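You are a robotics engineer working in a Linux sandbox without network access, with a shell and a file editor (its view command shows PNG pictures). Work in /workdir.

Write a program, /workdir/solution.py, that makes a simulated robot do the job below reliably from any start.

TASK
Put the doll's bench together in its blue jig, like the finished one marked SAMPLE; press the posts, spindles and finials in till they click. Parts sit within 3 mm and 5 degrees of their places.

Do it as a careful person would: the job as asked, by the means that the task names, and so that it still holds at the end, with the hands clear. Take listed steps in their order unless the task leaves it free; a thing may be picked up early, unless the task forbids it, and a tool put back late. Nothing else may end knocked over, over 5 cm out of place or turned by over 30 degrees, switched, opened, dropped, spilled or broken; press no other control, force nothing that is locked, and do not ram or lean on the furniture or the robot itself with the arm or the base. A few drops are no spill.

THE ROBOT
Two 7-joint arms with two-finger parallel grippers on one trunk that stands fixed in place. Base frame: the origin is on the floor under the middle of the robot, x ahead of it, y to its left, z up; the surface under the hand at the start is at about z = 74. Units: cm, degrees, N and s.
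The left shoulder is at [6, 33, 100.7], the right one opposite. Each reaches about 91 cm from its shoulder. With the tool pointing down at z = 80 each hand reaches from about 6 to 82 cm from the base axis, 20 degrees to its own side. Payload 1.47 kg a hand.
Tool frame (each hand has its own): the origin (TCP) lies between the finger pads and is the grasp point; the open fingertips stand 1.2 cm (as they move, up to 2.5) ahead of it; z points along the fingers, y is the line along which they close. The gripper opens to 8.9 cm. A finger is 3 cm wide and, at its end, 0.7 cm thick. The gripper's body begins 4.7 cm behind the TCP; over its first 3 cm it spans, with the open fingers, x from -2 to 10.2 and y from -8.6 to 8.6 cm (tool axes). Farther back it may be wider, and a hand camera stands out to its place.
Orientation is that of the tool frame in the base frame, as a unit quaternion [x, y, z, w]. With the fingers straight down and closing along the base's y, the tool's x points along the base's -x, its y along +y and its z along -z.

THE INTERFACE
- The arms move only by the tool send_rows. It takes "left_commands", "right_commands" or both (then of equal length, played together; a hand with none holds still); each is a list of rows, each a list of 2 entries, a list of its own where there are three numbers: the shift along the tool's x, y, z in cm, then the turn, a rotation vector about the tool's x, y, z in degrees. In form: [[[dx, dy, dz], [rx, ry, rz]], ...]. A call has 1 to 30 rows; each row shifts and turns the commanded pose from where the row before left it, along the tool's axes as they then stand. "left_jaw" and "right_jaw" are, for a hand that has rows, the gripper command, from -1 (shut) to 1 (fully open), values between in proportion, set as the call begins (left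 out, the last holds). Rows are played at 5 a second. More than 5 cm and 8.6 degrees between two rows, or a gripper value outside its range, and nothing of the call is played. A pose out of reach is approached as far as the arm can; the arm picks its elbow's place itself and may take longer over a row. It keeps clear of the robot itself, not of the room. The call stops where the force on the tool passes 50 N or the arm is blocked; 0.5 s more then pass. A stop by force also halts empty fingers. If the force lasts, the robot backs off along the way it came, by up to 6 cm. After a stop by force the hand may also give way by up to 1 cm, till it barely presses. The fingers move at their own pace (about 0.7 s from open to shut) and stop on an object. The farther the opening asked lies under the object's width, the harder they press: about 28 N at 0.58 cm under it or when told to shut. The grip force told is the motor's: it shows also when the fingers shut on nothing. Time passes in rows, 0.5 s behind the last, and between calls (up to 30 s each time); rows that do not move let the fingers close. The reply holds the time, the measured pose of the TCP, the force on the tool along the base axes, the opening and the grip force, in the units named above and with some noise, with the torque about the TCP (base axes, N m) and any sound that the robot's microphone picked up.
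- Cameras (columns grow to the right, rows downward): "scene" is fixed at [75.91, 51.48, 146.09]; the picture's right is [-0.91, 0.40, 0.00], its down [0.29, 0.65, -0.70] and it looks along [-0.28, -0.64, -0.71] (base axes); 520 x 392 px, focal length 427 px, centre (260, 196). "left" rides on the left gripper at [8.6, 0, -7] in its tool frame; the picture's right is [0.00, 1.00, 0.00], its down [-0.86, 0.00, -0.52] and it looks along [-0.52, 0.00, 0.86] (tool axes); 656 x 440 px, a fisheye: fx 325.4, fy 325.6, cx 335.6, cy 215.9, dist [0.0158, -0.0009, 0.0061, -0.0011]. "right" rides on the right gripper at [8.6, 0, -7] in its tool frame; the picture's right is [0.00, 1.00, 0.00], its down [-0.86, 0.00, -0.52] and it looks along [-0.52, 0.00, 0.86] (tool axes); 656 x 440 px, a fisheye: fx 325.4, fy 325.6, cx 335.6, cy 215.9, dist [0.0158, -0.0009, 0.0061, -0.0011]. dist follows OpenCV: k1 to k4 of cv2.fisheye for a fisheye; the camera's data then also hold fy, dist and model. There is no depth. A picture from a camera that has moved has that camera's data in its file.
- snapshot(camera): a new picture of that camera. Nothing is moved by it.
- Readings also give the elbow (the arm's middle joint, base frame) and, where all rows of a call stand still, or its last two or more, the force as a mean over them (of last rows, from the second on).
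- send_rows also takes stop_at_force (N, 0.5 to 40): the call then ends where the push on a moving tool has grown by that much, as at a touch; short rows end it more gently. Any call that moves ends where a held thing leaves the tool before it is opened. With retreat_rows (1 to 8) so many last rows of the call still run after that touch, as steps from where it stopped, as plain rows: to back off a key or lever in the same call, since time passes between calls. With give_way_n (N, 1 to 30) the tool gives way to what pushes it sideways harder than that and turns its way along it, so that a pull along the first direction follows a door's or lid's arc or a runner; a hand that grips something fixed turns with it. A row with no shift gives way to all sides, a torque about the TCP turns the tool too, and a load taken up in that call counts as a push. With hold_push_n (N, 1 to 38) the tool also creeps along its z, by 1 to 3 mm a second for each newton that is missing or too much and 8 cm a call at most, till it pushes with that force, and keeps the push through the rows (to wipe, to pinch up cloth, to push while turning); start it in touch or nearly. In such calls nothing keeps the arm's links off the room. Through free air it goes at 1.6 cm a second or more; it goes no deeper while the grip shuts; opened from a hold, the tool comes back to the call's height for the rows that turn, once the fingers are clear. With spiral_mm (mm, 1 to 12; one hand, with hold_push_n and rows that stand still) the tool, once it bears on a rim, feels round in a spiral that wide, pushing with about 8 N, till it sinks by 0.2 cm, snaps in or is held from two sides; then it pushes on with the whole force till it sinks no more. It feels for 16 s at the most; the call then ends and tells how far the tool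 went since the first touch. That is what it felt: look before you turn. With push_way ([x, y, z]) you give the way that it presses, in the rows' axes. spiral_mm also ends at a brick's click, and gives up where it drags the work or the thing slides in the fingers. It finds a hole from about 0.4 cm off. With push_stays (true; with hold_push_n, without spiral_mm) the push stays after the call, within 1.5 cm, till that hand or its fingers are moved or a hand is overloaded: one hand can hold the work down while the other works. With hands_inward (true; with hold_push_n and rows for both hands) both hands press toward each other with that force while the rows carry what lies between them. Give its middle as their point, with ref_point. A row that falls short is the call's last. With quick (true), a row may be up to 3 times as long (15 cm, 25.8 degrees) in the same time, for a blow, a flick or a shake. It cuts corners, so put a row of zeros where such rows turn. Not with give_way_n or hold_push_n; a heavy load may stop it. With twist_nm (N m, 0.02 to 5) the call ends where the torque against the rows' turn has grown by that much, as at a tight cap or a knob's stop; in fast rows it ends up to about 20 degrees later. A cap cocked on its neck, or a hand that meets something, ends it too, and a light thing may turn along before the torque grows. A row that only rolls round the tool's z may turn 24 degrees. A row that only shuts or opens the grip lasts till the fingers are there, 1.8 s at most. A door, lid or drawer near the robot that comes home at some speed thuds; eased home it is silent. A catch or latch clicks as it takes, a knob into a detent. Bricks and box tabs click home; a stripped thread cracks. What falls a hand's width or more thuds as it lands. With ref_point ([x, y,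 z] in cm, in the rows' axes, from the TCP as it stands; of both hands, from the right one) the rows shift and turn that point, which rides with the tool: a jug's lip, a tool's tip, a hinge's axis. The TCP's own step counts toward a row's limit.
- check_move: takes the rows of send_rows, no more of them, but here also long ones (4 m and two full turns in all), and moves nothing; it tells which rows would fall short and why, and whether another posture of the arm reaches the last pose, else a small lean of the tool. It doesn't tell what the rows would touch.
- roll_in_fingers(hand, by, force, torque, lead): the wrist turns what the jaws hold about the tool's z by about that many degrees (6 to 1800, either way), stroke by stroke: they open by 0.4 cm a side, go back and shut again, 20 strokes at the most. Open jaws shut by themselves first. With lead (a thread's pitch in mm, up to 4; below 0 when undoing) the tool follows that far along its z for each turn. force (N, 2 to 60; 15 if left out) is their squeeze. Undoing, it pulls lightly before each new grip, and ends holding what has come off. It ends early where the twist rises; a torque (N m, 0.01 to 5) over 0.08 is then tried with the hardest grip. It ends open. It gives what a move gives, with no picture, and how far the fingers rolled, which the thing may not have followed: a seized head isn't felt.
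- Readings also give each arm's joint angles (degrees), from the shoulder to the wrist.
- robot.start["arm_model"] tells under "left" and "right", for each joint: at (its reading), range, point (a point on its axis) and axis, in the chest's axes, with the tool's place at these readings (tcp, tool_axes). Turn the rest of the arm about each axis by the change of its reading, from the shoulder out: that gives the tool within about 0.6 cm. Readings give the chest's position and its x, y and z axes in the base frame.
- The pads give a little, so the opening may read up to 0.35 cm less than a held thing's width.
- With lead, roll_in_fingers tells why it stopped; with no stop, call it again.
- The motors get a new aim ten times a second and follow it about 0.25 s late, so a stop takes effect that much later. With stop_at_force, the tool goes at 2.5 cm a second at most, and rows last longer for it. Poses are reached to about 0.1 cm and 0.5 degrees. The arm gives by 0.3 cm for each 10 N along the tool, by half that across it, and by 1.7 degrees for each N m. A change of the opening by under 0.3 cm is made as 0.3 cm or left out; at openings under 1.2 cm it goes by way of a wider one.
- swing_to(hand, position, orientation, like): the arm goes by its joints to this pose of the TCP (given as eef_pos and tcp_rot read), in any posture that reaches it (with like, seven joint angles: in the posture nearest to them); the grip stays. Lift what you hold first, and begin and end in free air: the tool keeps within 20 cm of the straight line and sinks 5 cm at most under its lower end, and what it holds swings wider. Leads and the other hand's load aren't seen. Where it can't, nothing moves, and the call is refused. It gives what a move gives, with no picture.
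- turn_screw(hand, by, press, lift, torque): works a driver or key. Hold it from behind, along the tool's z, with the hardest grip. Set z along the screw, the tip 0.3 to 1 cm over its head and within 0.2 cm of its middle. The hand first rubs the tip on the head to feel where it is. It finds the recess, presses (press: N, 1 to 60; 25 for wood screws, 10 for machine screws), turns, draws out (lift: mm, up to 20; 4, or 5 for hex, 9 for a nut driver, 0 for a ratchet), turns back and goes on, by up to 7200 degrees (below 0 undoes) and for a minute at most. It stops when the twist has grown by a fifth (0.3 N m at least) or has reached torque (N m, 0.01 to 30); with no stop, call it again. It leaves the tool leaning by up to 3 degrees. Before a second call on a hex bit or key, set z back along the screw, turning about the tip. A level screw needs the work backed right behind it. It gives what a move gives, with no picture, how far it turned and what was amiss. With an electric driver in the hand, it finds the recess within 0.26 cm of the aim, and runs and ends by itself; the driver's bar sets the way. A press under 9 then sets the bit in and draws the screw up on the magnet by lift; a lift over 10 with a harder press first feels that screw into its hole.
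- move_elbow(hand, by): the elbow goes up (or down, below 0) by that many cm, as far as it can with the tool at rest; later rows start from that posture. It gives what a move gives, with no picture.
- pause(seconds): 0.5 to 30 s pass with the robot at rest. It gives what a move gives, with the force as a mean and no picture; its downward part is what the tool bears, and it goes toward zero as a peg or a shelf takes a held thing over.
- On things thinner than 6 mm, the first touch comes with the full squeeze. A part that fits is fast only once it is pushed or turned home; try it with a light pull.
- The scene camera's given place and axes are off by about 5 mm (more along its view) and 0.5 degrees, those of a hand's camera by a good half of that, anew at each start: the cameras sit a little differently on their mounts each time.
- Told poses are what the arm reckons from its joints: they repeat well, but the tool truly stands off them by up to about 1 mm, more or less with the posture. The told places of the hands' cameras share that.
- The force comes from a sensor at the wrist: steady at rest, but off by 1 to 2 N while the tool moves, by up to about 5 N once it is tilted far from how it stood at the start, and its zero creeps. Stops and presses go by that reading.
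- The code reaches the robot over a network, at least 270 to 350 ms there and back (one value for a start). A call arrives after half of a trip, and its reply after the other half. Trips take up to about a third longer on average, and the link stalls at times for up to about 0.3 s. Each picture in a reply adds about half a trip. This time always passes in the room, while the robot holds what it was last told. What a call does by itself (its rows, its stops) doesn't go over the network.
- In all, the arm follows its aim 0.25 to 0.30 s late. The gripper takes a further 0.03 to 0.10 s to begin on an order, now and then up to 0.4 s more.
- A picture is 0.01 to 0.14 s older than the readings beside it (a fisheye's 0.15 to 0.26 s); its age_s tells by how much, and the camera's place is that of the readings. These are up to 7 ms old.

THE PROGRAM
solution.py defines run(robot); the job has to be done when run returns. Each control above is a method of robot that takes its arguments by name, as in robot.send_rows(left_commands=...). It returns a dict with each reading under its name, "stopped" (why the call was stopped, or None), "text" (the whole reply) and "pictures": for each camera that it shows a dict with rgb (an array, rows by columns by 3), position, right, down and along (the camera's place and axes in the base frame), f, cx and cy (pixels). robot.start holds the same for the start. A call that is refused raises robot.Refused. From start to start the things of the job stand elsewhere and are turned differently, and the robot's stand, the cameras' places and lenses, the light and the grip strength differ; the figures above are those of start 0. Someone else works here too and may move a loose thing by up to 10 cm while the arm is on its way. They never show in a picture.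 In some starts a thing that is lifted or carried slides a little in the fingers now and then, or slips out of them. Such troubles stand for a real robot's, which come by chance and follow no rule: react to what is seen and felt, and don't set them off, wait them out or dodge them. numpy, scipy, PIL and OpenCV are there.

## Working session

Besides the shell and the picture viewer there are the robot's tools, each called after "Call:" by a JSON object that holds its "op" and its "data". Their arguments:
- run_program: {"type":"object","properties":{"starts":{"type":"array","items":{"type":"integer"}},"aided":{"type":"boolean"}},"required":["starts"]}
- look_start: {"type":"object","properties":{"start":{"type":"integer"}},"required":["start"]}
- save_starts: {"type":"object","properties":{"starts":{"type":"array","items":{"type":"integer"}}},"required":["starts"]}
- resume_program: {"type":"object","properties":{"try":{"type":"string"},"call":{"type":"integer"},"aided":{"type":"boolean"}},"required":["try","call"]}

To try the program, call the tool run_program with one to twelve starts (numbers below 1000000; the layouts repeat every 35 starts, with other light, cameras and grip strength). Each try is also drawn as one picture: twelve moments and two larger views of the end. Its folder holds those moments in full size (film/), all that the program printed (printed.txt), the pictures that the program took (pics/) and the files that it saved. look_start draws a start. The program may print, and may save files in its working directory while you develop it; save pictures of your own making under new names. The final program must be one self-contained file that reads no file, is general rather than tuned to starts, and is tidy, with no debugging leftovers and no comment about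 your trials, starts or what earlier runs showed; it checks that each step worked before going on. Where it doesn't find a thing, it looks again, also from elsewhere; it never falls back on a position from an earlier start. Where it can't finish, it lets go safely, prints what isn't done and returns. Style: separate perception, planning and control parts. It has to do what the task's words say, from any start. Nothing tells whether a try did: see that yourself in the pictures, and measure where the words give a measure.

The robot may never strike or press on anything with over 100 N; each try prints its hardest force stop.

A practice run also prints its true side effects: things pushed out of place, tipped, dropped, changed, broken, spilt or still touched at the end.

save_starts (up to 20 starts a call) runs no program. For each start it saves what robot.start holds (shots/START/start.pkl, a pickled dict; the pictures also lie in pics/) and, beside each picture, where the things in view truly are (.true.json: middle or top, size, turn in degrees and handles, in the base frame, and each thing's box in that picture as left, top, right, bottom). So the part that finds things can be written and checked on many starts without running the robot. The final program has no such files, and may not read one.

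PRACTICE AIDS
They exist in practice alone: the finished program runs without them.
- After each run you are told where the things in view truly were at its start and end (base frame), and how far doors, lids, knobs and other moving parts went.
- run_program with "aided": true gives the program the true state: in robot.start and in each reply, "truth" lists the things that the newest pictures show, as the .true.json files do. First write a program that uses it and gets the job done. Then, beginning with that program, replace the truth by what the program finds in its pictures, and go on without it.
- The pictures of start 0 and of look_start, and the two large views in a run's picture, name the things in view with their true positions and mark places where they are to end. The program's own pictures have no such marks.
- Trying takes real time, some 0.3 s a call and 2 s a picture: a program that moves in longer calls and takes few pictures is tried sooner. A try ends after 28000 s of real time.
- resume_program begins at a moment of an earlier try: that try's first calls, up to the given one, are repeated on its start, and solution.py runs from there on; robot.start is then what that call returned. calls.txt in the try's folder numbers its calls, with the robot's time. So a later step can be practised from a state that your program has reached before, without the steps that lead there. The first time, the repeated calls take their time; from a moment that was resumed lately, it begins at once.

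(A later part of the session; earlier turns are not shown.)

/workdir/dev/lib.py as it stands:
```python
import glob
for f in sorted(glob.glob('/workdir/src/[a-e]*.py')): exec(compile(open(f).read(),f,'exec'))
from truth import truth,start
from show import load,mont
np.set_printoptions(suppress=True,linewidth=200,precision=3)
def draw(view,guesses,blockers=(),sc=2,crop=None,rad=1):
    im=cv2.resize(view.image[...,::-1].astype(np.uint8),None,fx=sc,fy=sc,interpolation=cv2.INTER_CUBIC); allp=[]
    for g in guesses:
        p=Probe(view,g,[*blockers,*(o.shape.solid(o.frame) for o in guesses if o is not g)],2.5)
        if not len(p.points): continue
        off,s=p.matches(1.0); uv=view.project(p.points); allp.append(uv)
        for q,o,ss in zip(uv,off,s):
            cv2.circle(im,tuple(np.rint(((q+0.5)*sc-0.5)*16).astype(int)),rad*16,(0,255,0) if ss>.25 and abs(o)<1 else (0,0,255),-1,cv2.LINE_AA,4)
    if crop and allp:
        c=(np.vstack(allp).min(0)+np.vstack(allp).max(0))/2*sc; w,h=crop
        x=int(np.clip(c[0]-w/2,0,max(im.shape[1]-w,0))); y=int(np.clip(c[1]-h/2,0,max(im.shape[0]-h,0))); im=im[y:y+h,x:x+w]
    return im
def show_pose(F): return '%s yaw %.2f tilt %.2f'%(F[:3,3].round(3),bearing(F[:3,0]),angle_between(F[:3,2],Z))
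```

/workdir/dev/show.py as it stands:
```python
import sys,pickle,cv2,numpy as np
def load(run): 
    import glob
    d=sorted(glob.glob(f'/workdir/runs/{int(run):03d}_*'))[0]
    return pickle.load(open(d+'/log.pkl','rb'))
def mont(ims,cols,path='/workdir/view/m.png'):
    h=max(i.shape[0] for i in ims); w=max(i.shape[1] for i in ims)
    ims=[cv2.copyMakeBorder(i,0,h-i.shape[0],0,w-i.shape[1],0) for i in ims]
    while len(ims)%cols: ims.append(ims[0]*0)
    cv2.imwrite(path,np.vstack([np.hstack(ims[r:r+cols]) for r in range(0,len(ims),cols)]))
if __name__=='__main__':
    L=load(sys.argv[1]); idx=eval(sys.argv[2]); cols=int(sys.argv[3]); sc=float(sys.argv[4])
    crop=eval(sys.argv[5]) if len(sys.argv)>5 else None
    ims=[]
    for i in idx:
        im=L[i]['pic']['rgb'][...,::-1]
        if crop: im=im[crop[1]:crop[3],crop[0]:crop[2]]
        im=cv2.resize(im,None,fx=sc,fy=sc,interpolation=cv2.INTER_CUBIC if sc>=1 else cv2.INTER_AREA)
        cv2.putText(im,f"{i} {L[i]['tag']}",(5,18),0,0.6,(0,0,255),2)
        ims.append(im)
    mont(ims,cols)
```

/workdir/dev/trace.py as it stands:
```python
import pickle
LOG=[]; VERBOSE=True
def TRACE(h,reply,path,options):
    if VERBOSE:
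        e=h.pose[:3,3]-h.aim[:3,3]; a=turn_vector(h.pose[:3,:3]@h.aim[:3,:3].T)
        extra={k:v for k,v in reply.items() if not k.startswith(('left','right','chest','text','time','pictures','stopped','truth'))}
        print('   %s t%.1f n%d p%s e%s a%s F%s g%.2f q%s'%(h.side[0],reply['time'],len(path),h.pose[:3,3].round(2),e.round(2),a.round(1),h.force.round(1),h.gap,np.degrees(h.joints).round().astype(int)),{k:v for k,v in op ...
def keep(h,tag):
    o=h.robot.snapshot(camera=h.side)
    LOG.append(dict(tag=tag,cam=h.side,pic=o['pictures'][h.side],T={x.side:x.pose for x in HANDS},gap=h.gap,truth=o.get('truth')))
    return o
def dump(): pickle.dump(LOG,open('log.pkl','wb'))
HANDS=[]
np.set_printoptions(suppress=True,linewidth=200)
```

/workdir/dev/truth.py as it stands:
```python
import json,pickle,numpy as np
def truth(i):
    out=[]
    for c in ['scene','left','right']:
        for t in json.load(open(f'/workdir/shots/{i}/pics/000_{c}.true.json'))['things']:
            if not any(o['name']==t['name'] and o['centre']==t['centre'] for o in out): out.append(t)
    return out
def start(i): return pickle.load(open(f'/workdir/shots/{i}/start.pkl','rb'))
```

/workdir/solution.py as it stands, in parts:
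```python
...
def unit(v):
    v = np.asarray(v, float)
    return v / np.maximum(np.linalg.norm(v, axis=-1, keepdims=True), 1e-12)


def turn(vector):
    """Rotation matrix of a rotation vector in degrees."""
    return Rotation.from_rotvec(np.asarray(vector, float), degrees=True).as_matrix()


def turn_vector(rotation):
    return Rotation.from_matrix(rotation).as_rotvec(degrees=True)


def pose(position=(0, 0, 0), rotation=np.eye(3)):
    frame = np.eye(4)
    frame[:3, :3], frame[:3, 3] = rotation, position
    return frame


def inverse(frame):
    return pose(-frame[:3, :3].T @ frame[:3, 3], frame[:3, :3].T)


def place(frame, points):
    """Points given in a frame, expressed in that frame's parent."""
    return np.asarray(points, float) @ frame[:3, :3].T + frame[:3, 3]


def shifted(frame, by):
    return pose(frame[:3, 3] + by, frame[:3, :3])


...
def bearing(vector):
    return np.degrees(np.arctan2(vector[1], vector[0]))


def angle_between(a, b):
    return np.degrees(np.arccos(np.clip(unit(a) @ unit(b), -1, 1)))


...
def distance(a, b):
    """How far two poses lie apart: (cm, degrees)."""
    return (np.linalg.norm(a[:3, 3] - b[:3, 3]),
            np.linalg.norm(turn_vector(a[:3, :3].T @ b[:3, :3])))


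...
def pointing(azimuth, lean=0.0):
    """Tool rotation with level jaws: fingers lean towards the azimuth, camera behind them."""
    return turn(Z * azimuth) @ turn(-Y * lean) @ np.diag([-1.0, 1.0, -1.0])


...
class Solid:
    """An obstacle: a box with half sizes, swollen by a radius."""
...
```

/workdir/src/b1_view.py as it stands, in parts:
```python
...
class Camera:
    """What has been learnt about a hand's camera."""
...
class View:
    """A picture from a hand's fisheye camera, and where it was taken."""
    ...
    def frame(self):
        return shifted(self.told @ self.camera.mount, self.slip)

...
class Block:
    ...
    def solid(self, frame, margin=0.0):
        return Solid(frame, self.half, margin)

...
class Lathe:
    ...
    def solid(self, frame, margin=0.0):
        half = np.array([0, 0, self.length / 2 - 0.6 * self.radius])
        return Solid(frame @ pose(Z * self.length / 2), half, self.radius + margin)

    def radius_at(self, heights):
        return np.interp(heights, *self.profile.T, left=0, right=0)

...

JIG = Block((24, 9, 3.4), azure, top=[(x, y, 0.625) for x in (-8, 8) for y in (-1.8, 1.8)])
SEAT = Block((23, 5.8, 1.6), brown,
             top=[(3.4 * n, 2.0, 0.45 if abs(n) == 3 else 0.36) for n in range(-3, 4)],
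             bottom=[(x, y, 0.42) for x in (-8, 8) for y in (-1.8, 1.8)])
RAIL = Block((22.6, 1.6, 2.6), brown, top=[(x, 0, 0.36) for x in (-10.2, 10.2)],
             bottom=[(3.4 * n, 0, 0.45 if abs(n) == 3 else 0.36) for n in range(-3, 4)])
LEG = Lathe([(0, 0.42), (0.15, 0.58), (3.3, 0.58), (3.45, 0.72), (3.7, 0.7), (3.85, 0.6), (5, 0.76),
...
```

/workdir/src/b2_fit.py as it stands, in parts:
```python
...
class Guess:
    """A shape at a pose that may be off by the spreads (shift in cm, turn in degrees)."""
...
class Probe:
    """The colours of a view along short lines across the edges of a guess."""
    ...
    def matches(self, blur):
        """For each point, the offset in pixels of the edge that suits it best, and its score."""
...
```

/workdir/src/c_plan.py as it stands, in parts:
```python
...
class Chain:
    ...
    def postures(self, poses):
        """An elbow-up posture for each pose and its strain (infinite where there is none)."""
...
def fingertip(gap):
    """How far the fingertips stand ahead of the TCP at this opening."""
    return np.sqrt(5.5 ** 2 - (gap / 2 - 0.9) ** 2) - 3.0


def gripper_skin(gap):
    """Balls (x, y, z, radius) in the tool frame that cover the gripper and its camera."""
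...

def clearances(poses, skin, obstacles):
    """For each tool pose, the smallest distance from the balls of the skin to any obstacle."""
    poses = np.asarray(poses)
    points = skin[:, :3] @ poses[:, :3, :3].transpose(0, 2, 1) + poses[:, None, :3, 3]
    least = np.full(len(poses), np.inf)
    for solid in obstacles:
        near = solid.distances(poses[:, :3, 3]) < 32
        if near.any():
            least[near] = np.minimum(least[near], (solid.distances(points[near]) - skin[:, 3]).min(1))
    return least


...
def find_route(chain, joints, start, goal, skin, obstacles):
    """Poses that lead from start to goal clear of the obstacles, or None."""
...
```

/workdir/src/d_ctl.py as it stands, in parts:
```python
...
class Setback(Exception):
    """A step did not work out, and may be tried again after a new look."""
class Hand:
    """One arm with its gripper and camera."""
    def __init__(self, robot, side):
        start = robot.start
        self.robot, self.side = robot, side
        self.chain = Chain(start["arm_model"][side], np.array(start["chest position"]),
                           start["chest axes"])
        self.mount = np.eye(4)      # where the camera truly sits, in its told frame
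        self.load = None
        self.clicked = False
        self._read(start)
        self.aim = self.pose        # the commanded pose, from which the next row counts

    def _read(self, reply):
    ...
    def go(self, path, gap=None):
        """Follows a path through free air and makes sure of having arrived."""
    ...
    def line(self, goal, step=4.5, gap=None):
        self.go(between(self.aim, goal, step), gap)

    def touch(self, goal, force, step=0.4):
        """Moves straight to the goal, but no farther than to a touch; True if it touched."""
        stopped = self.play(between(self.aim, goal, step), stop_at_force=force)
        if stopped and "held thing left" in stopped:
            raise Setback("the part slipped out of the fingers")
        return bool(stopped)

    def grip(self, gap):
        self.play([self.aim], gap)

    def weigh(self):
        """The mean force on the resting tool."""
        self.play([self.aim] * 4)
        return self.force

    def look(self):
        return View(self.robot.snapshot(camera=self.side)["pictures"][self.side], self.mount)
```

View /workdir/view/m.png

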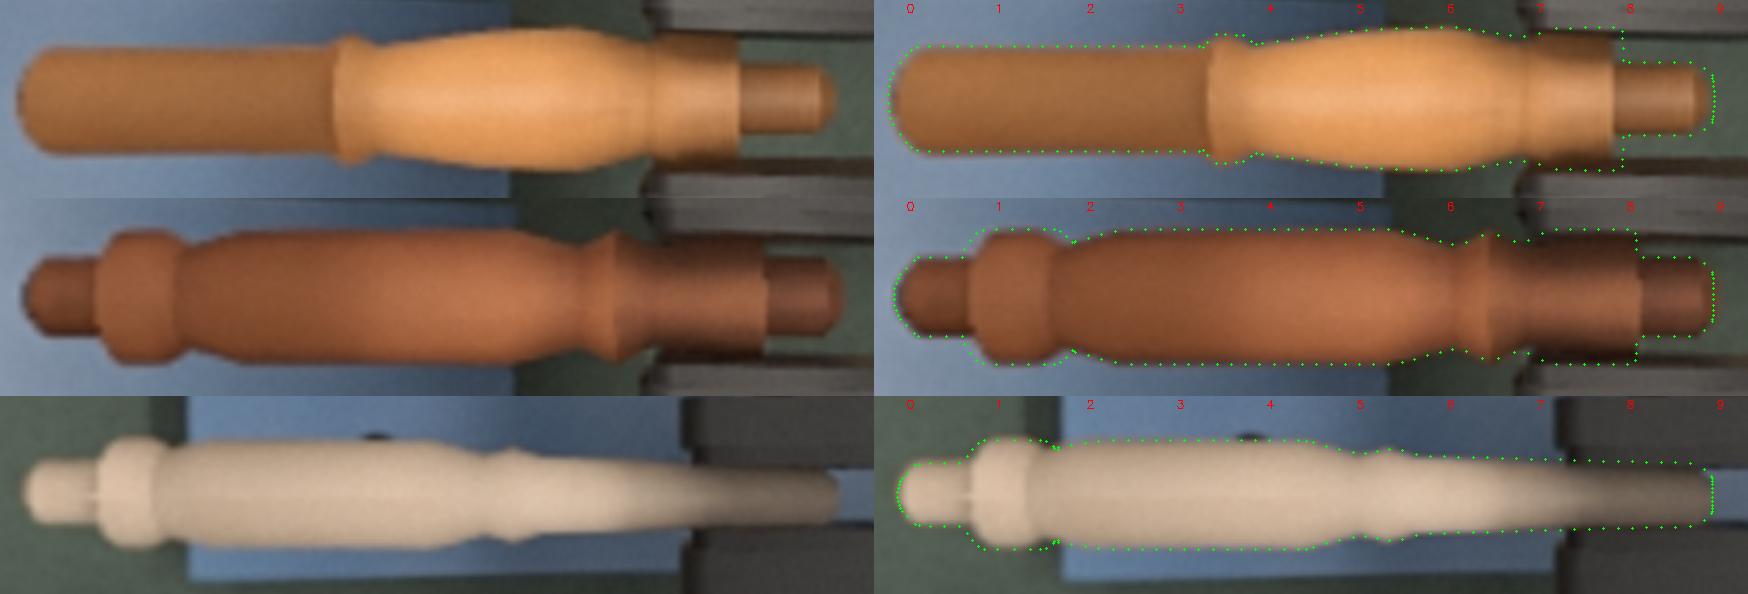

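```bash
cd /workdir; python3 - <<'EOF'
s=open('src/d_ctl.py').read()
s=s.replace("        self.mount = np.eye(4)      # where the camera truly sits, in its told frame\n","        self.camera = Camera()\n")
s=s.replace('''        return View(self.robot.snapshot(camera=self.side)["pictures"][self.side], self.mount)
''','''        """A new picture from this hand's camera."""
        picture = self.robot.snapshot(camera=self.side)["pictures"][self.side]
        view = View(picture, self.camera, finger_solids(self.pose, self.gap))
        KEEP(self, picture, view)
        return view

    def swing(self, goal, joints):
        """Goes to the pose by the joints, into the posture nearest to the given one."""
        self._read(self.robot.swing_to(
            hand=self.side, position=goal[:3, 3].tolist(), like=np.degrees(joints).tolist(),
            orientation=Rotation.from_matrix(goal[:3, :3]).as_quat().tolist()))
        self.aim = goal if (np.array(distance(self.pose, goal)) < (0.3, 1)).all() else self.pose
''')
open('src/d_ctl.py','w').write(s)
s=open('src/c_plan.py').read()
s=s.replace('''def clearances(''','''def finger_solids(tool, gap):
    """Boxes round the fingers and the gripper's body, for telling what they hide."""
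    tip, solids = fingertip(gap), [Solid(tool @ pose([0, 0, -7.5]), np.array([3.4, 6.0, 3.0]))]
    for side in (-1, 1):
        for middle, half in (([0, gap / 2 + 0.45, tip - 2.5], [1.6, 0.45, 2.55]),
                             ([0, gap / 2 + 0.85, tip - 3.0], [1.6, 0.75, 2.05]),
                             ([0, gap / 2 + 3.0, tip - 5.6], [1.7, 2.9, 1.7])):
            solids.append(Solid(tool @ pose(np.multiply(middle, [1, side, 1])), np.array(half)))
    return solids


def clearances(''')
open('src/c_plan.py','w').write(s)
s=open('dev/trace.py').read()
s+='''
TAG=['']
def KEEP(h,picture,view):
    LOG.append(dict(tag=TAG[0],cam=h.side,pic=picture,T={x.side:x.pose for x in HANDS},gap=h.gap,gaps={x.side:x.gap for x in HANDS},mount=h.camera.mount.copy(),tint=h.camera.table_tint.copy()))
def show_pose(F): return '%s yaw %.2f tilt %.2f'%(F[:3,3].round(3),bearing(F[:3,0]),angle_between(F[:3,2],Z))
'''
open('dev/trace.py','w').write(s)
EOF
cat > dev/ex.py <<'EOF'
import traceback
STATE='/workdir/dev/state.pkl'
def run(robot):
    try: main(robot)
    except Exception: traceback.print_exc(file=__import__('sys').stdout)
    finally: dump()
def things(robot):
    return robot.snapshot(camera='scene')['truth']
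OBS=[Solid(pose([60,0,70]),np.array([60,90,5.0]))]
def travel(h,goal,gap=None,obs=None,extra=None):
    skin=gripper_skin(max(h.gap,gap or 0))
    if extra is not None: skin=np.vstack([skin,extra])
    o=[x for x in HANDS if x is not h][0]
    path=find_route(h.chain,h.joints,h.aim,goal,skin,(OBS if obs is None else obs)+[Solid(o.pose@pose([2,0,-12]),np.array([7,6,13.]),1)])
    if path is None: raise Setback('no route')
    h.go(path,gap)
def parkpose(h):
    s=1 if h.side=='left' else -1
    return pose([46,s*48,104],pointing(s*60))
def viewpose(target,az,lean,d,down=0.0):
    rot=pointing(az,lean); cam=np.array(target)-rot@unit([-0.45+down,0,0.89])*d
    return pose(cam-rot@[8.6,0,-7],rot)
def peg_skin(shape,inh):
    s=np.arange(0.3,shape.length,0.6); return np.column_stack([place(inh,s[:,None]*Z),shape.radius_at(s)])
EOF
cat > dev/e5.py <<'EOF'
def main(robot):
    global VERBOSE
    L,R=Hand(robot,'left'),Hand(robot,'right'); HANDS.extend([L,R]); VERBOSE=False
    T=things(robot)
    def named(n): return [t for t in T if t['name']==n]
    for h in (L,R):
        g=parkpose(h); q,c=h.chain.postures([g]); print(h.side,np.degrees(h.joints).round(),np.degrees(q[0]).round(),c)
        h.swing(g,q[0]); print(np.degrees(h.joints).round(),distance(h.pose,g))
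    j=named('blue leg jig')[0]; jig=Guess(JIG,pose(j['centre'],turn(Z*j['yaw'])),0.4,1.5)
    OBS.append(JIG.solid(jig.frame))
    OBS.extend([Solid(pose([55,28,79.5]),np.array([0.8,7.5,4.5])),Solid(pose([68,28,79.5]),np.array([0.8,4,4.7])),Solid(pose([68,-24,79.5]),np.array([0.8,9.5,4.7]))])
    TAG[0]='calib'
    for h,s in ((R,-1),(L,1)):
        V=[]
        for az,lean,d in ((0,25,17),(-50,30,16),(-110,5,17),(-90,-30,17),(60,10,16),(120,-25,18),(180,-30,18),(0,-10,16)):
            g=viewpose(jig.frame[:3,3]+1.7*Z,s*az,lean,d)
            if not np.isfinite(h.chain.postures([g])[1][0]) or clearances([g],gripper_skin(8.9),OBS)[0]<1.5: print('skip',az,lean); continue
            travel(h,g); V.append(h.look())
        for k in range(2): fit([jig],V,slip=0.04,mount=(0.3,0.4))
        print(h.side,show_pose(jig.frame),jig.support,h.camera.mount[:3,3].round(3),turn_vector(h.camera.mount[:3,:3]).round(2),np.abs([v.slip for v in V]).max(0).round(3),np.degrees(h.joints).round())
        travel(h,parkpose(h))
    legs=sorted([t['centre'] for t in named('doll bench leg')],key=lambda c:c[1])
    h=L; rot=pointing(0,20); placed=[]
    holes=sorted(range(4),key=lambda k:-place(jig.frame,[*JIG.top[k,:2],0])[0])
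    for n,(c,k) in enumerate(zip(legs,holes)):
        leg=Guess(LEG,pose([c[0],c[1],75.0]),[0.2,0.2,0.02],0.3)
        grasp=pose([c[0],c[1],82.3]-rot@Z*1.4,rot)
        travel(h,shifted(grasp,Z*4),2.8); TAG[0]='leg'; fit([leg],[h.look()]); print('leg',c,show_pose(leg.frame),leg.support)
        grasp=pose(leg.frame[:3,3]+7.5*Z-rot@Z*1.5,rot); h.line(grasp,1.5); h.grip(0); inh=inverse(h.pose)@leg.frame
        h.line(shifted(h.aim,Z*2.5),0.8); 
        hole=place(jig.frame,[*JIG.top[k,:2],1.7])
        over=pose(hole+0.5*Z-rot@inh[:3,3],rot)
        travel(h,shifted(over,Z*7),extra=peg_skin(LEG,inh)); h.line(over,2)
        TAG[0]='over'; v=h.look(); leg=Guess(LEG,h.pose@inh,[0.1,0.06,0.03],[1,1,1],pivot=Z*7.5); jig.shift,jig.twist=[0.2,0.2,0.1],[0.3,0.3,1]
        fit([jig,leg],[v],placed); hole=place(jig.frame,[*JIG.top[k,:2],1.7])
        print(' over: leg moved',(leg.frame[:3,3]-(h.pose@inh)[:3,3]).round(3),'tilt',angle_between(leg.frame[:3,2],Z).round(2),'sup',leg.support,'jig',show_pose(jig.frame),jig.support,'err',(hole-leg.frame[:3,3]).round(3))
        err=(hole-leg.frame[:3,3])*[1,1,0]
        h.line(shifted(h.aim,err)); f0=h.weigh(); VERBOSE=True
        t=h.touch(shifted(h.aim,-Z*4),6,0.4); h.weigh(); print(' touched',t,'tip',(h.pose@inh)[:3,3].round(2),(h.force-f0).round(1)); VERBOSE=False
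        h.grip(2.6); h.line(shifted(h.aim,Z*4),2)
        leg=Guess(LEG,pose(hole-3*Z),0.1,1); TAG[0]='done'; fit([jig,leg],[h.look()],placed); print(' done',show_pose(leg.frame),(leg.frame[:3,3]-place(jig.frame,[*JIG.top[k,:2],-1.3])).round(2),leg.support)
        placed.append(LEG.solid(leg.frame)); OBS.append(placed[-1])
    travel(h,parkpose(h),8.9)
    pickle.dump(dict(mounts={h.side:h.camera.mount for h in HANDS},jig=jig.frame),open('state.pkl','wb'))
EOF
cat > build.sh <<'EOF'
#!/bin/bash
# usage: build.sh dev/eN.py  (experiment)
cd /workdir; cat src/a_*.py src/b*.py src/c*.py src/d*.py dev/trace.py dev/ex.py "$@" > solution.py; python3 -m py_compile solution.py
EOF
chmod +x build.sh; ./build.sh dev/e5.py
```

```text
(no output)
```

Call:
{"op": "run_program", "data": {"starts": [18], "aided": true}}

```text
start 18: the program ran to its end; ended at 91 s after 31 calls; force stops 0; side effects: none; picture: runs/009_start18/film.png
truly, at the start (base frame, cm): blue leg jig middle [65.6, 0.3, 76.7], turned 95.0 degrees; doll bench leg middle [55.0, 34.2, 79.4], turned -90.0 degrees; doll bench leg middle [55.0, 29.8, 79.4], turned -90.0 degrees; doll bench leg middle [55.0, 25.4, 79.4], turned -90.0 degrees; doll bench leg middle [55.0, 21.0, 79.4], turned -90.0 degrees; doll bench seat middle [52.6, 5.3, 75.8], turned -84.0 degrees; crest rail middle [42.8, -7.2, 75.3], turned 97.0 degrees; pale back spindle middle [68.0, -15.5, 79.6], turned -90.0 degrees; pale back spindle middle [68.0, -19.9, 79.6], turned -90.0 degrees; pale back spindle middle [68.0, -24.3, 79.6], turned -90.0 degrees; pale back spindle middle [68.0, -28.7, 79.6], turned -90.0 degrees; pale back spindle middle [68.0, -33.1, 79.6], turned -90.0 degrees; thick back post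 middle [68.0, 31.0, 79.6], turned -90.0 degrees; thick back post middle [68.0, 25.0, 79.6], turned -90.0 degrees; acorn finial middle [58.3, -16.8, 75.7], turned 6.0 degrees; acorn finial middle [49.2, -31.4, 75.7], turned -107.0 degrees
truly, at the end (base frame, cm): blue leg jig middle [65.6, 0.3, 76.7], turned 95.0 degrees; doll bench leg middle [55.0, 34.2, 79.4], turned -90.0 degrees; doll bench leg middle [55.0, 29.8, 79.4], turned -90.0 degrees; doll bench leg middle [55.0, 25.4, 79.4], turned -90.0 degrees; doll bench leg middle [55.0, 21.0, 79.4], turned -90.0 degrees; doll bench seat middle [52.6, 5.3, 75.8], turned -84.0 degrees; crest rail middle [42.8, -7.2, 75.3], turned 97.0 degrees; pale back spindle middle [68.0, -15.5, 79.6], turned -90.0 degrees; pale back spindle middle [68.0, -19.9, 79.6], turned -90.0 degrees; pale back spindle middle [68.0, -24.3, 79.6], turned -90.0 degrees; pale back spindle middle [68.0, -28.7, 79.6], turned -90.0 degrees; pale back spindle middle [68.0, -33.1, 79.6], turned -90.0 degrees; thick back post middle [68.0, 31.0, 79.6], turned -90.0 degrees; thick back post middle [68.0, 25.0, 79.6], turned -90.0 degrees; acorn finial middle [58.3, -16.8, 75.7], turned 6.0 degrees; acorn finial middle [49.2, -31.4, 75.7], turned -107.0 degrees
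left [  60.  -20.  -21.  115.   -7.   84. -139.] [ -21.  -10.    1.  116.    0.   74. -141.] [0.77388455]
[ -21.  -10.    1.  116.    0.   74. -140.] (np.float64(0.06403124237433239), np.float64(0.15247424694841255))
right [  60.  -34.  -23.  121.  -12.   90. -140.] [ -21.  -10.    1.  116.    0.   74. -141.] [0.77271152]
[ -21.  -10.    0.  116.    0.   74. -141.] (np.float64(0.07000000000000332), np.float64(0.275177862700023))
skip -90 -30
skip 0 -10
right [65.596  0.481 76.77 ] yaw 95.09 tilt 0.15 0.998003992015968 [ 0.194 -0.123 -0.207] [-0.04 -0.12  0.47] [0.034 0.042 0.047] [ 62.  30. -31. 110. -10.  19.  47.]
skip -90 -30
skip 0 -10
left [65.593  0.316 76.698] yaw 94.67 tilt 0.13 0.9582089552238806 [-0.005  0.018 -0.238] [0.17 0.09 0.04] [0.018 0.028 0.048] [ 61.  29. -30. 111. -10.  19.  46.]
Traceback (most recent call last):
  File "solution.py", line 783, in run
    try: main(robot)
         ~~~~^^^^^^^
  File "solution.py", line 831, in main
    travel(h,shifted(grasp,Z*4),2.8); TAG[0]='leg'; fit([leg],[h.look()]); print('leg',c,show_pose(leg.frame),leg.support)
    ~~~~~~^^^^^^^^^^^^^^^^^^^^^^^^^^
  File "solution.py", line 794, in travel
    if path is None: raise Setback('no route')
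                     ^^^^^^^^^^^^^^^^^^^^^^^^^
<run_path>.Setback: no route
```

```bash
cd /workdir; sed -i 's/    h=L; rot=pointing(0,20); placed=\[\]/    h=L; rot=pointing(0,20); placed=[]; h.grip(2.8)/' dev/e5.py; ./build.sh dev/e5.py
```

```text
(no output)
```

Call:
{"op": "run_program", "data": {"starts": [18], "aided": true}}

```text
start 18: the program ran to its end; ended at 94 s after 32 calls; force stops 0; side effects: none; picture: runs/010_start18/film.png
truly, at the start (base frame, cm): blue leg jig middle [65.6, 0.3, 76.7], turned 95.0 degrees; doll bench leg middle [55.0, 34.2, 79.4], turned -90.0 degrees; doll bench leg middle [55.0, 29.8, 79.4], turned -90.0 degrees; doll bench leg middle [55.0, 25.4, 79.4], turned -90.0 degrees; doll bench leg middle [55.0, 21.0, 79.4], turned -90.0 degrees; doll bench seat middle [52.6, 5.3, 75.8], turned -84.0 degrees; crest rail middle [42.8, -7.2, 75.3], turned 97.0 degrees; pale back spindle middle [68.0, -15.5, 79.6], turned -90.0 degrees; pale back spindle middle [68.0, -19.9, 79.6], turned -90.0 degrees; pale back spindle middle [68.0, -24.3, 79.6], turned -90.0 degrees; pale back spindle middle [68.0, -28.7, 79.6], turned -90.0 degrees; pale back spindle middle [68.0, -33.1, 79.6], turned -90.0 degrees; thick back post middle [68.0, 31.0, 79.6], turned -90.0 degrees; thick back post middle [68.0, 25.0, 79.6], turned -90.0 degrees; acorn finial middle [58.3, -16.8, 75.7], turned 6.0 degrees; acorn finial middle [49.2, -31.4, 75.7], turned -107.0 degrees
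truly, at the end (base frame, cm): blue leg jig middle [65.6, 0.3, 76.7], turned 95.0 degrees; doll bench leg middle [55.0, 34.2, 79.4], turned -90.0 degrees; doll bench leg middle [55.0, 29.8, 79.4], turned -90.0 degrees; doll bench leg middle [55.0, 25.4, 79.4], turned -90.0 degrees; doll bench leg middle [55.0, 21.0, 79.4], turned -90.0 degrees; doll bench seat middle [52.6, 5.3, 75.8], turned -84.0 degrees; crest rail middle [42.8, -7.2, 75.3], turned 97.0 degrees; pale back spindle middle [68.0, -15.5, 79.6], turned -90.0 degrees; pale back spindle middle [68.0, -19.9, 79.6], turned -90.0 degrees; pale back spindle middle [68.0, -24.3, 79.6], turned -90.0 degrees; pale back spindle middle [68.0, -28.7, 79.6], turned -90.0 degrees; pale back spindle middle [68.0, -33.1, 79.6], turned -90.0 degrees; thick back post middle [68.0, 31.0, 79.6], turned -90.0 degrees; thick back post middle [68.0, 25.0, 79.6], turned -90.0 degrees; acorn finial middle [58.3, -16.8, 75.7], turned 6.0 degrees; acorn finial middle [49.2, -31.4, 75.7], turned -107.0 degrees
left [  60.  -20.  -21.  115.   -7.   84. -139.] [ -21.  -10.    1.  116.    0.   74. -141.] [0.77388455]
[ -21.  -10.    1.  116.    0.   74. -140.] (np.float64(0.06403124237433239), np.float64(0.15247424694841255))
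right [  60.  -34.  -23.  121.  -12.   90. -140.] [ -21.  -10.    1.  116.    0.   74. -141.] [0.77271152]
[ -21.  -10.    0.  116.    0.   74. -141.] (np.float64(0.07000000000000332), np.float64(0.275177862700023))
skip -90 -30
skip 0 -10
right [65.586  0.472 76.748] yaw 95.06 tilt 0.13 0.997002997002997 [ 0.194 -0.139 -0.192] [-0.05 -0.13  0.51] [0.03  0.024 0.035] [ 62.  30. -31. 110. -10.  19.  47.]
skip -90 -30
skip 0 -10
left [65.592  0.318 76.698] yaw 94.70 tilt 0.13 0.9661691542288557 [-0.018  0.032 -0.243] [0.2  0.11 0.02] [0.022 0.025 0.038] [ 61.  29. -30. 112. -11.  19.  47.]
Traceback (most recent call last):
  File "solution.py", line 783, in run
    try: main(robot)
         ~~~~^^^^^^^
  File "solution.py", line 831, in main
    travel(h,shifted(grasp,Z*4),2.8); TAG[0]='leg'; fit([leg],[h.look()]); print('leg',c,show_pose(leg.frame),leg.support)
    ~~~~~~^^^^^^^^^^^^^^^^^^^^^^^^^^
  File "solution.py", line 794, in travel
    if path is None: raise Setback('no route')
                     ^^^^^^^^^^^^^^^^^^^^^^^^^
<run_path>.Setback: no route
```

```bash
cd /workdir; tail -n +11 runs/010_start18/printed.txt | cut -c1-260
```

```text
Traceback (most recent call last):
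  File "solution.py", line 783, in run
    try: main(robot)
         ~~~~^^^^^^^
  File "solution.py", line 831, in main
    travel(h,shifted(grasp,Z*4),2.8); TAG[0]='leg'; fit([leg],[h.look()]); print('leg',c,show_pose(leg.frame),leg.support)
    ~~~~~~^^^^^^^^^^^^^^^^^^^^^^^^^^
  File "solution.py", line 794, in travel
    if path is None: raise Setback('no route')
                     ^^^^^^^^^^^^^^^^^^^^^^^^^
<run_path>.Setback: no route
```

```bash
cd /workdir; cat >> dev/ex.py <<'EOF'
def choose(h,cands,gap,obs,need=0.25,prefer=None):
    """cands: list of poses; returns index"""
    c=np.array(cands); cl=clearances(c,gripper_skin(gap),obs); ok=np.flatnonzero(cl>need)
    st=np.full(len(c),np.inf); st[ok]=h.chain.postures(c[ok])[1]
    st+=0.6/np.maximum(cl,0.05)+(0 if prefer is None else np.array(prefer))
    i=int(st.argmin())
    if not np.isfinite(st[i]): raise Setback('no candidate')
    return i
AZ=np.arange(-180,180,15)
EOF
python3 - <<'EOF'
s=open('/workdir/dev/e5.py').read()
s=s.replace("h=L; rot=pointing(0,20); placed=[]","h=L; placed=[]")
s=s.replace("        grasp=pose([c[0],c[1],82.3]-rot@Z*1.4,rot)\n","""        others=[LEG.solid(pose([o[0],o[1],75])) for o in legs[n+1:]]
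        G=[pose([c[0],c[1],82.5]-pointing(a,20)@Z*1.5,pointing(a,20)) for a in AZ]; grasp=G[choose(h,G,2.8,others+OBS[:2]+OBS[3:])]; rot=grasp[:3,:3]
""")
s=s.replace("        over=pose(hole+0.5*Z-rot@inh[:3,3],rot)\n","""        G=[pose(hole-3*Z-pointing(a,20)@inh[:3,3],pointing(a,20)) for a in AZ]; i=choose(h,G,2.6,OBS); over=shifted(G[i],3.5*Z); print('az',AZ[i])
""")
s=s.replace("    for h,s in ((R,-1),(L,1)):\n","    for h,s in ((R,-1),(L,1)):\n")
open('/workdir/dev/e5.py','w').write(s)
EOF
./build.sh dev/e5.py
```

```text
(no output)
```

Call:
{"op": "run_program", "data": {"starts": [18], "aided": true}}

```text
start 18: the program ran to its end; ended at 229 s after 98 calls; force stops 0; side effects: none; picture: runs/011_start18/film.png
truly, at the start (base frame, cm): blue leg jig middle [65.6, 0.3, 76.7], turned 95.0 degrees; doll bench leg middle [55.0, 34.2, 79.4], turned -90.0 degrees; doll bench leg middle [55.0, 29.8, 79.4], turned -90.0 degrees; doll bench leg middle [55.0, 25.4, 79.4], turned -90.0 degrees; doll bench leg middle [55.0, 21.0, 79.4], turned -90.0 degrees; doll bench seat middle [52.6, 5.3, 75.8], turned -84.0 degrees; crest rail middle [42.8, -7.2, 75.3], turned 97.0 degrees; pale back spindle middle [68.0, -15.5, 79.6], turned -90.0 degrees; pale back spindle middle [68.0, -19.9, 79.6], turned -90.0 degrees; pale back spindle middle [68.0, -24.3, 79.6], turned -90.0 degrees; pale back spindle middle [68.0, -28.7, 79.6], turned -90.0 degrees; pale back spindle middle [68.0, -33.1, 79.6], turned -90.0 degrees; thick back post middle [68.0, 31.0, 79.6], turned -90.0 degrees; thick back post middle [68.0, 25.0, 79.6], turned -90.0 degrees; acorn finial middle [58.3, -16.8, 75.7], turned 6.0 degrees; acorn finial middle [49.2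, -31.4, 75.7], turned -107.0 degrees
truly, at the end (base frame, cm): blue leg jig middle [65.6, 0.3, 76.7], turned 95.0 degrees; doll bench leg middle [63.1, 8.1, 79.9], turned 60.0 degrees; doll bench leg middle [64.5, -7.9, 79.8], turned 171.0 degrees; doll bench leg middle [66.7, 8.4, 79.8], turned 75.0 degrees; doll bench leg middle [68.1, -7.5, 79.8], turned 105.0 degrees; doll bench seat middle [52.6, 5.3, 75.8], turned -84.0 degrees; crest rail middle [42.8, -7.2, 75.3], turned 97.0 degrees; pale back spindle middle [68.0, -15.5, 79.6], turned -90.0 degrees; pale back spindle middle [68.0, -19.9, 79.6], turned -90.0 degrees; pale back spindle middle [68.0, -24.3, 79.6], turned -90.0 degrees; pale back spindle middle [68.0, -28.7, 79.6], turned -90.0 degrees; pale back spindle middle [68.0, -33.1, 79.6], turned -90.0 degrees; thick back post middle [68.0, 31.0, 79.6], turned -90.0 degrees; thick back post middle [68.0, 25.0, 79.6], turned -90.0 degrees; acorn finial middle [58.3, -16.8, 75.7], turned 6.0 degrees; acorn finial middle [49.2, -31.4, 75.7], turned -107.0 degrees
  0.2  0.1] F[-0.4  0.2  0.3] g1.60 q[ 50  60 -40  61  56  62 110]   
 touched True tip [68.13 -7.5  75.41] [0.1 0.  0.6]
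 done [68.067 -7.538 75.31 ] yaw 0.00 tilt 0.17 [-0.    0.02 -0.02] 0.8431372549019608
leg [55.0, 25.4, 79.4] [54.975 25.342 74.998] yaw 0.00 tilt 0.08 0.62
az -105
 over: leg moved [-0.036  0.071 -0.007] tilt 0.91 sup 0.7012987012987013 jig [65.54  0.34 76.67] yaw 94.70 tilt 0.07 0.6829268292682927 err [-0.07  -0.045 -0.445]
   l t152.4 n10 p[66.86  8.76 84.3 ] e[-0.01  0.06  0.  ] a[ 0.2 -0.1  0.1] F[-0.3  0.3  0.3] g1.60 q[ 40  51 -39  74  52  73  67] {'stop_at_force': 6} stopped in row 10 (left hand): the force on the tool changed by as much as was asked; the  
   l t154.2 n4 p[66.86  8.76 84.3 ] e[-0.01  0.06  0.  ] a[ 0.2 -0.1  0.1] F[-0.4  0.4  0.2] g1.60 q[ 40  51 -39  74  52  73  67]   
 touched True tip [66.71  8.43 75.41] [-0.4  0.1  0.9]
 done [66.664  8.442 75.303] yaw -0.00 tilt 0.18 [-0.02  0.   -0.04] 0.8725490196078431
leg [55.0, 29.8, 79.4] [54.992 29.742 74.999] yaw 0.00 tilt 0.07 0.66
az 15
 over: leg moved [-0.038 -0.004 -0.017] tilt 0.29 sup 0.6326530612244898 jig [65.618  0.314 76.671] yaw 94.80 tilt 0.24 0.9878048780487805 err [ 0.205 -0.057 -0.551]
   l t182.4 n10 p[64.16 -8.   87.23] e[-0.01 -0.03 -0.01] a[-0.   0.3  0.1] F[-0.4 -0.1 -0.4] g1.56 q[  49   46  -15   71   -7   52 -122] {'stop_at_force': 6} stopped in row 5 (left hand): the force on the tool changed by as much as was asked; the c 
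   l t184.1 n4 p[64.14 -8.   87.19] e[-0.03 -0.03 -0.05] a[-0.   0.3  0.1] F[-0.5 -0.  -0.5] g1.56 q[  49   46  -15   71   -7   52 -122]   
 touched True tip [64.53 -7.89 78.25] [-0.2 -0.1 -0.3]
 done [64.493 -7.798 75.316] yaw 0.00 tilt 0.29 [ 0.   -0.01 -0.02] 0.8297872340425532
leg [55.0, 34.2, 79.4] [55.023 34.294 74.996] yaw 0.00 tilt 0.14 0.7266666666666667
az 15
 over: leg moved [-0.038  0.072 -0.018] tilt 1.71 sup 0.75 jig [65.549  0.288 76.641] yaw 94.71 tilt 0.19 1.0 err [ 0.03  -0.138 -0.558]
   l t220.4 n10 p[62.66  7.87 84.26] e[-0.05  0.11  0.  ] a[-0.  -0.1 -0.2] F[-0.1  0.1  0.7] g1.56 q[  43   29  -18  106  -10   31 -129] {'stop_at_force': 6} stopped in row 10 (left hand): the force on the tool changed by as much as was asked; the  
   l t222.1 n4 p[62.65  7.86 84.26] e[-0.06  0.1   0.  ] a[-0.  -0.1 -0.2] F[0.3 1.2 0.2] g1.56 q[  43   29  -18  106  -10   31 -129]   
 touched True tip [63.13  8.09 75.4 ] [0.7 1.2 0.7]
 done [63.089  8.153 75.318] yaw -0.00 tilt 0.29 [-0.02  0.04 -0.01] 0.6764705882352942
```

```bash
cd /workdir/dev; cat > t3.py <<'EOF'
from lib import *
L=load(11); st=pickle.load(open('../runs/011_start18/state.pkl','rb')) if 0 else None
import pickle
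st=pickle.load(open('../runs/011_start18/state.pkl','rb'))
cams={s:Camera(st['mounts'][s]) for s in ('left','right')}
def mk(e): return View(e['pic'],cams[e['cam']],finger_solids(e['T'][e['cam']],e['gap']))
V=[mk(e) for e in L if e['tag']=='calib']
def holes(g,V,side=1):
    H=g.shape.top if side>0 else g.shape.bottom
    A=[[] for _ in H]
    for v in V:
        p=Probe(v,g,[],4)
        if not len(p.points): continue
        off,s=p.matches(3); loc=place(inverse(g.frame),p.points); ac=p.across@g.frame[:3,:3]
        for q,a,o,ss,k,px in zip(loc,ac,off,s,p.kinds,p.pixel[:,0]):
            if k==RIM and ss>.3:
                i=np.linalg.norm(H[:,:2]-q[:2],axis=1).argmin(); rad=unit(q[:2]-H[i,:2]); A[i].append([a[0]/px,a[1]/px,a[:2]@rad/px,o])
    for h,a in zip(H,A):
        if len(a)>10:
            a=np.array(a); x=np.linalg.lstsq(a[:,:3],a[:,3],rcond=None)[0]; print('  hole',h,'->',(h+x).round(3),len(a),np.std(a[:,3]-a[:,:3]@x).round(2))
for yaw in (-84,96):
    g=Guess(SEAT,pose([52.6,5.3,75.8],turn(Z*yaw)),0.3,1); fit([g],V,slip=0.06); print(show_pose(g.frame),g.support,g.seen); holes(g,V)
    if yaw==-84 or g.support>best.support: best=g
g=Guess(JIG,pose([65.6,0.3,76.7],turn(Z*95)),0.3,1); fit([g],V,slip=0.06); print(show_pose(g.frame),g.support,g.seen); holes(g,V)
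r=Guess(RAIL,pose([42.8,-7.2,75.3],turn(Z*97)),0.3,1); fit([r],V,slip=0.06); print(show_pose(r.frame),r.support,r.seen); holes(r,V)
mont([draw(v,[best,r],sc=1.2) for v in (V[0],V[4],V[7],V[11])],2)
EOF
sed -i '1a import pickle' lib.py; python3 t3.py
```

```text
[52.547  5.433 75.802] yaw -83.47 tilt 0.31 0.7065797273266153 1687
  hole [-10.2    2.     0.45] -> [-10.073   1.925   0.423] 71 0.54
  hole [-6.8   2.    0.36] -> [-6.636  1.927  0.311] 73 0.55
  hole [-3.4   2.    0.36] -> [-3.302  1.934  0.318] 93 0.41
  hole [0.   2.   0.36] -> [0.01  1.921 0.325] 120 0.36
  hole [3.4  2.   0.36] -> [3.344 1.92  0.332] 135 0.52
  hole [6.8  2.   0.36] -> [6.642 1.912 0.315] 142 0.45
  hole [10.2   2.    0.45] -> [10.034  1.916  0.412] 139 0.44
[52.591  5.415 75.865] yaw 96.38 tilt 0.37 0.5919891378139851 1473
[65.591  0.39  76.728] yaw 94.95 tilt 0.10 0.9645708582834331 2004
  hole [-8.    -1.8    0.625] -> [-8.003 -1.787  0.614] 180 0.44
  hole [-8.     1.8    0.625] -> [-8.004  1.809  0.616] 180 0.45
  hole [ 8.    -1.8    0.625] -> [ 7.997 -1.801  0.616] 180 0.37
  hole [8.    1.8   0.625] -> [8.003 1.794 0.618] 180 0.37
[42.682 -7.127 75.214] yaw 97.14 tilt 0.35 0.9308035714285714 448
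  hole [-10.2    0.     0.36] -> [-10.106   0.004   0.318] 30 0.49
  hole [10.2   0.    0.36] -> [10.034  0.024  0.307] 45 0.25
```

View /workdir/view/m.png

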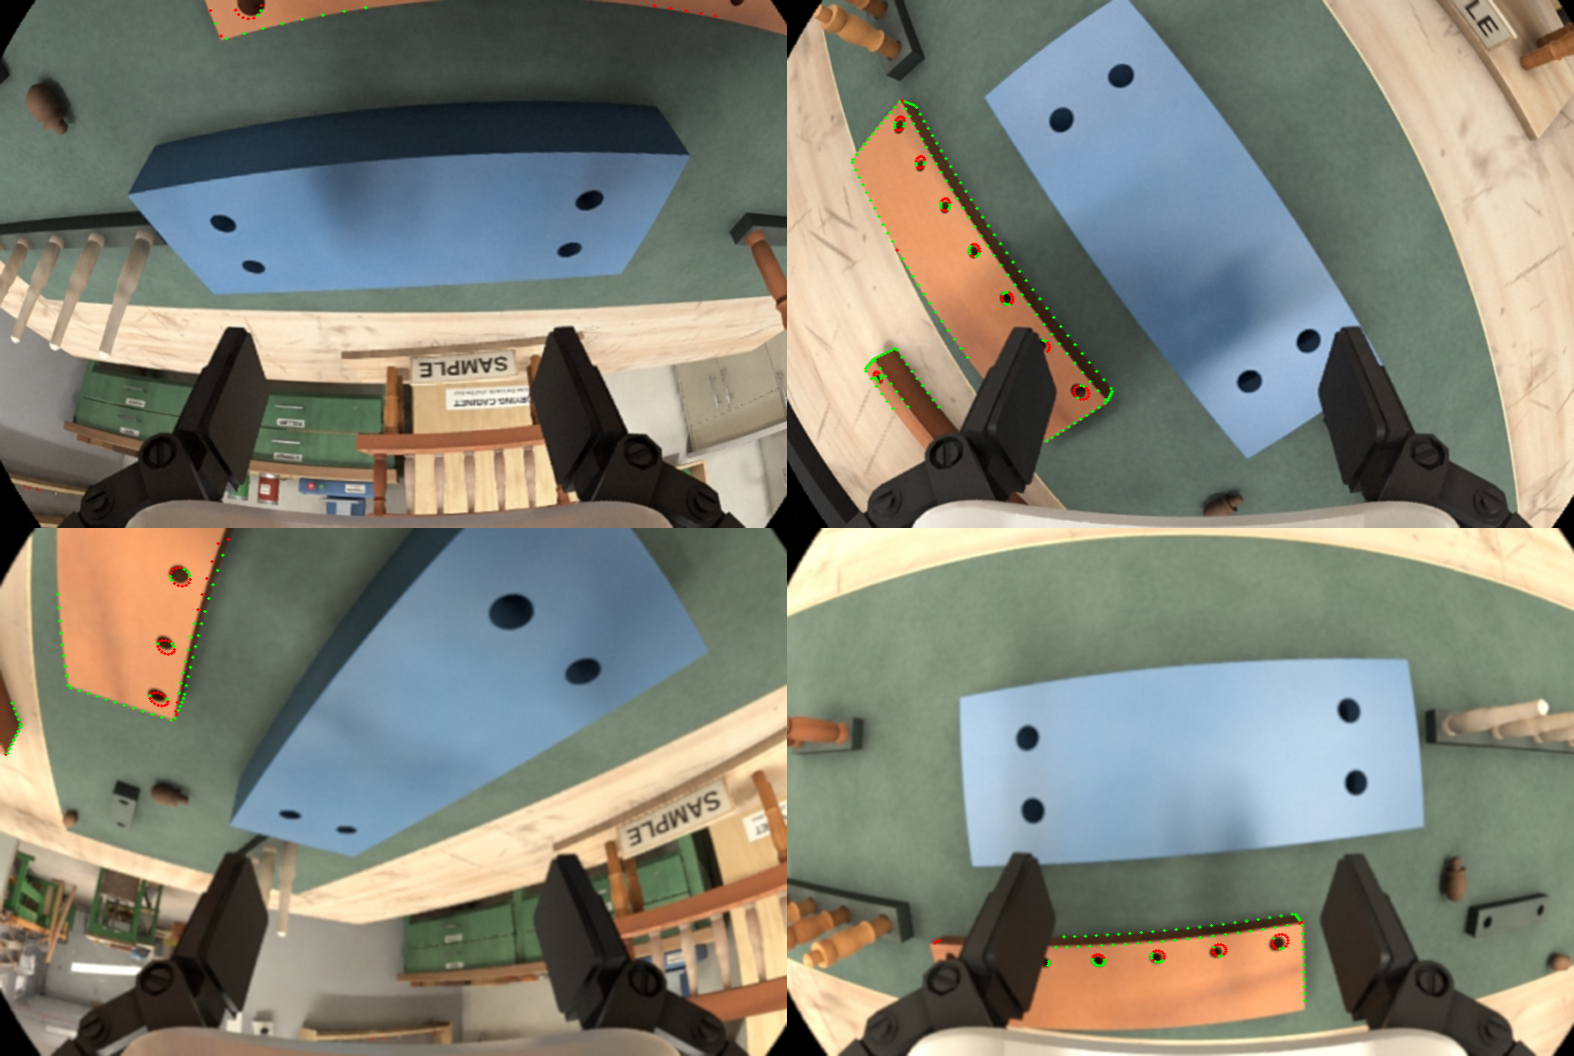

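```bash
cd /workdir; python3 - <<'EOF'
s=open('src/b1_view.py').read()
s=s.replace("top=[(3.4 * n, 2.0, 0.45 if abs(n) == 3 else 0.36) for n in range(-3, 4)]","top=[(n * 10 / 3, 1.9, 0.415 if abs(n) == 3 else 0.315) for n in range(-3, 4)]")
s=s.replace("top=[(x, 0, 0.36) for x in (-10.2, 10.2)]","top=[(x, 0, 0.315) for x in (-10, 10)]")
s=s.replace("bottom=[(3.4 * n, 0, 0.45 if abs(n) == 3 else 0.36) for n in range(-3, 4)]","bottom=[(n * 10 / 3, 0, 0.415 if abs(n) == 3 else 0.315) for n in range(-3, 4)]")
s=s.replace("(x, y, 0.625)","(x, y, 0.615)")
open('src/b1_view.py','w').write(s)
EOF
cd dev; python3 t3.py; cat > t4.py <<'EOF'
from lib import *
exec(open('t3.py').read().split('def holes')[1].split('for yaw')[0].join(['def holes','']))
ims=[]
for run,i,shape in ((5,12,RAIL),(6,8,SEAT)):
    e=load(run)[i]; print(e.keys(),e['cam']); v=View(e['pic'],Camera()); s='left' if e['cam']=='right' else 'right'
    st=e['state']; T=pose(st[s+'_eef_pos'],Rotation.from_quat(st[s+'_tcp_rot']).as_matrix())
    best=None
    for flip in (0,180):
      for dx in (-4,-2,0,2,4):
        g=Guess(shape,T@pose([dx,0,1.3],turn(X*180)@turn(Z*flip)),0.6,3,axes=T[:3,:3]); fit([g],[v]); fit([g],[v])
        if best is None or g.support>best.support: best=g
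    print(best.support,best.seen); holes(best,[v],-1); ims.append(draw(v,[best],sc=1.3))
mont(ims,2)
EOF
python3 t4.py
```

```text
[52.582  5.409 75.849] yaw -83.63 tilt 0.41 0.9558303886925795 1698
  hole [-10.      1.9     0.415] -> [-10.03    1.888   0.426] 75 0.29
  hole [-6.667  1.9    0.315] -> [-6.617  1.897  0.328] 75 0.23
  hole [-3.333  1.9    0.315] -> [-3.307  1.898  0.325] 98 0.23
  hole [0.    1.9   0.315] -> [-0.001  1.894  0.329] 120 0.25
  hole [3.333 1.9   0.315] -> [3.315 1.896 0.338] 135 0.39
  hole [6.667 1.9   0.315] -> [6.613 1.896 0.335] 140 0.33
  hole [10.     1.9    0.415] -> [10.002  1.9    0.432] 140 0.37
[52.59   5.406 75.861] yaw 96.38 tilt 0.37 0.5873655913978495 1488
[65.591  0.389 76.728] yaw 94.89 tilt 0.08 0.9680798004987531 2005
  hole [-8.    -1.8    0.615] -> [-7.999 -1.796  0.614] 180 0.44
  hole [-8.     1.8    0.615] -> [-8.005  1.802  0.617] 180 0.44
  hole [ 8.    -1.8    0.615] -> [ 8.    -1.794  0.616] 180 0.35
  hole [8.    1.8   0.615] -> [8.002 1.801 0.618] 180 0.36
[42.722 -7.125 75.25 ] yaw 97.20 tilt 0.34 0.9888641425389755 449
  hole [-10.      0.      0.315] -> [-10.024  -0.      0.315] 29 0.26
  hole [10.     0.     0.315] -> [10.002  0.017  0.325] 43 0.17
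dict_keys(['tag', 'cam', 'pic', 'state']) right
0.37073170731707317 205
  hole [-10.      0.      0.415] -> [-10.129  -0.079   0.313] 14 0.43
  hole [-6.667  0.     0.315] -> [-6.578 -0.01   0.367] 15 0.48
  hole [3.333 0.    0.315] -> [3.332 0.229 0.487] 15 0.58
  hole [10.     0.     0.415] -> [10.357  0.33   0.482] 12 0.65
dict_keys(['tag', 'cam', 'pic', 'state']) right
0.9276315789473685 152
  hole [-8.   -1.8   0.42] -> [-7.998 -1.799  0.406] 15 0.14
  hole [-8.    1.8   0.42] -> [-8.001  1.807  0.405] 15 0.12
  hole [ 8.   -1.8   0.42] -> [ 8.014 -1.798  0.395] 15 0.15
  hole [8.   1.8  0.42] -> [8.012 1.802 0.397] 15 0.09
```

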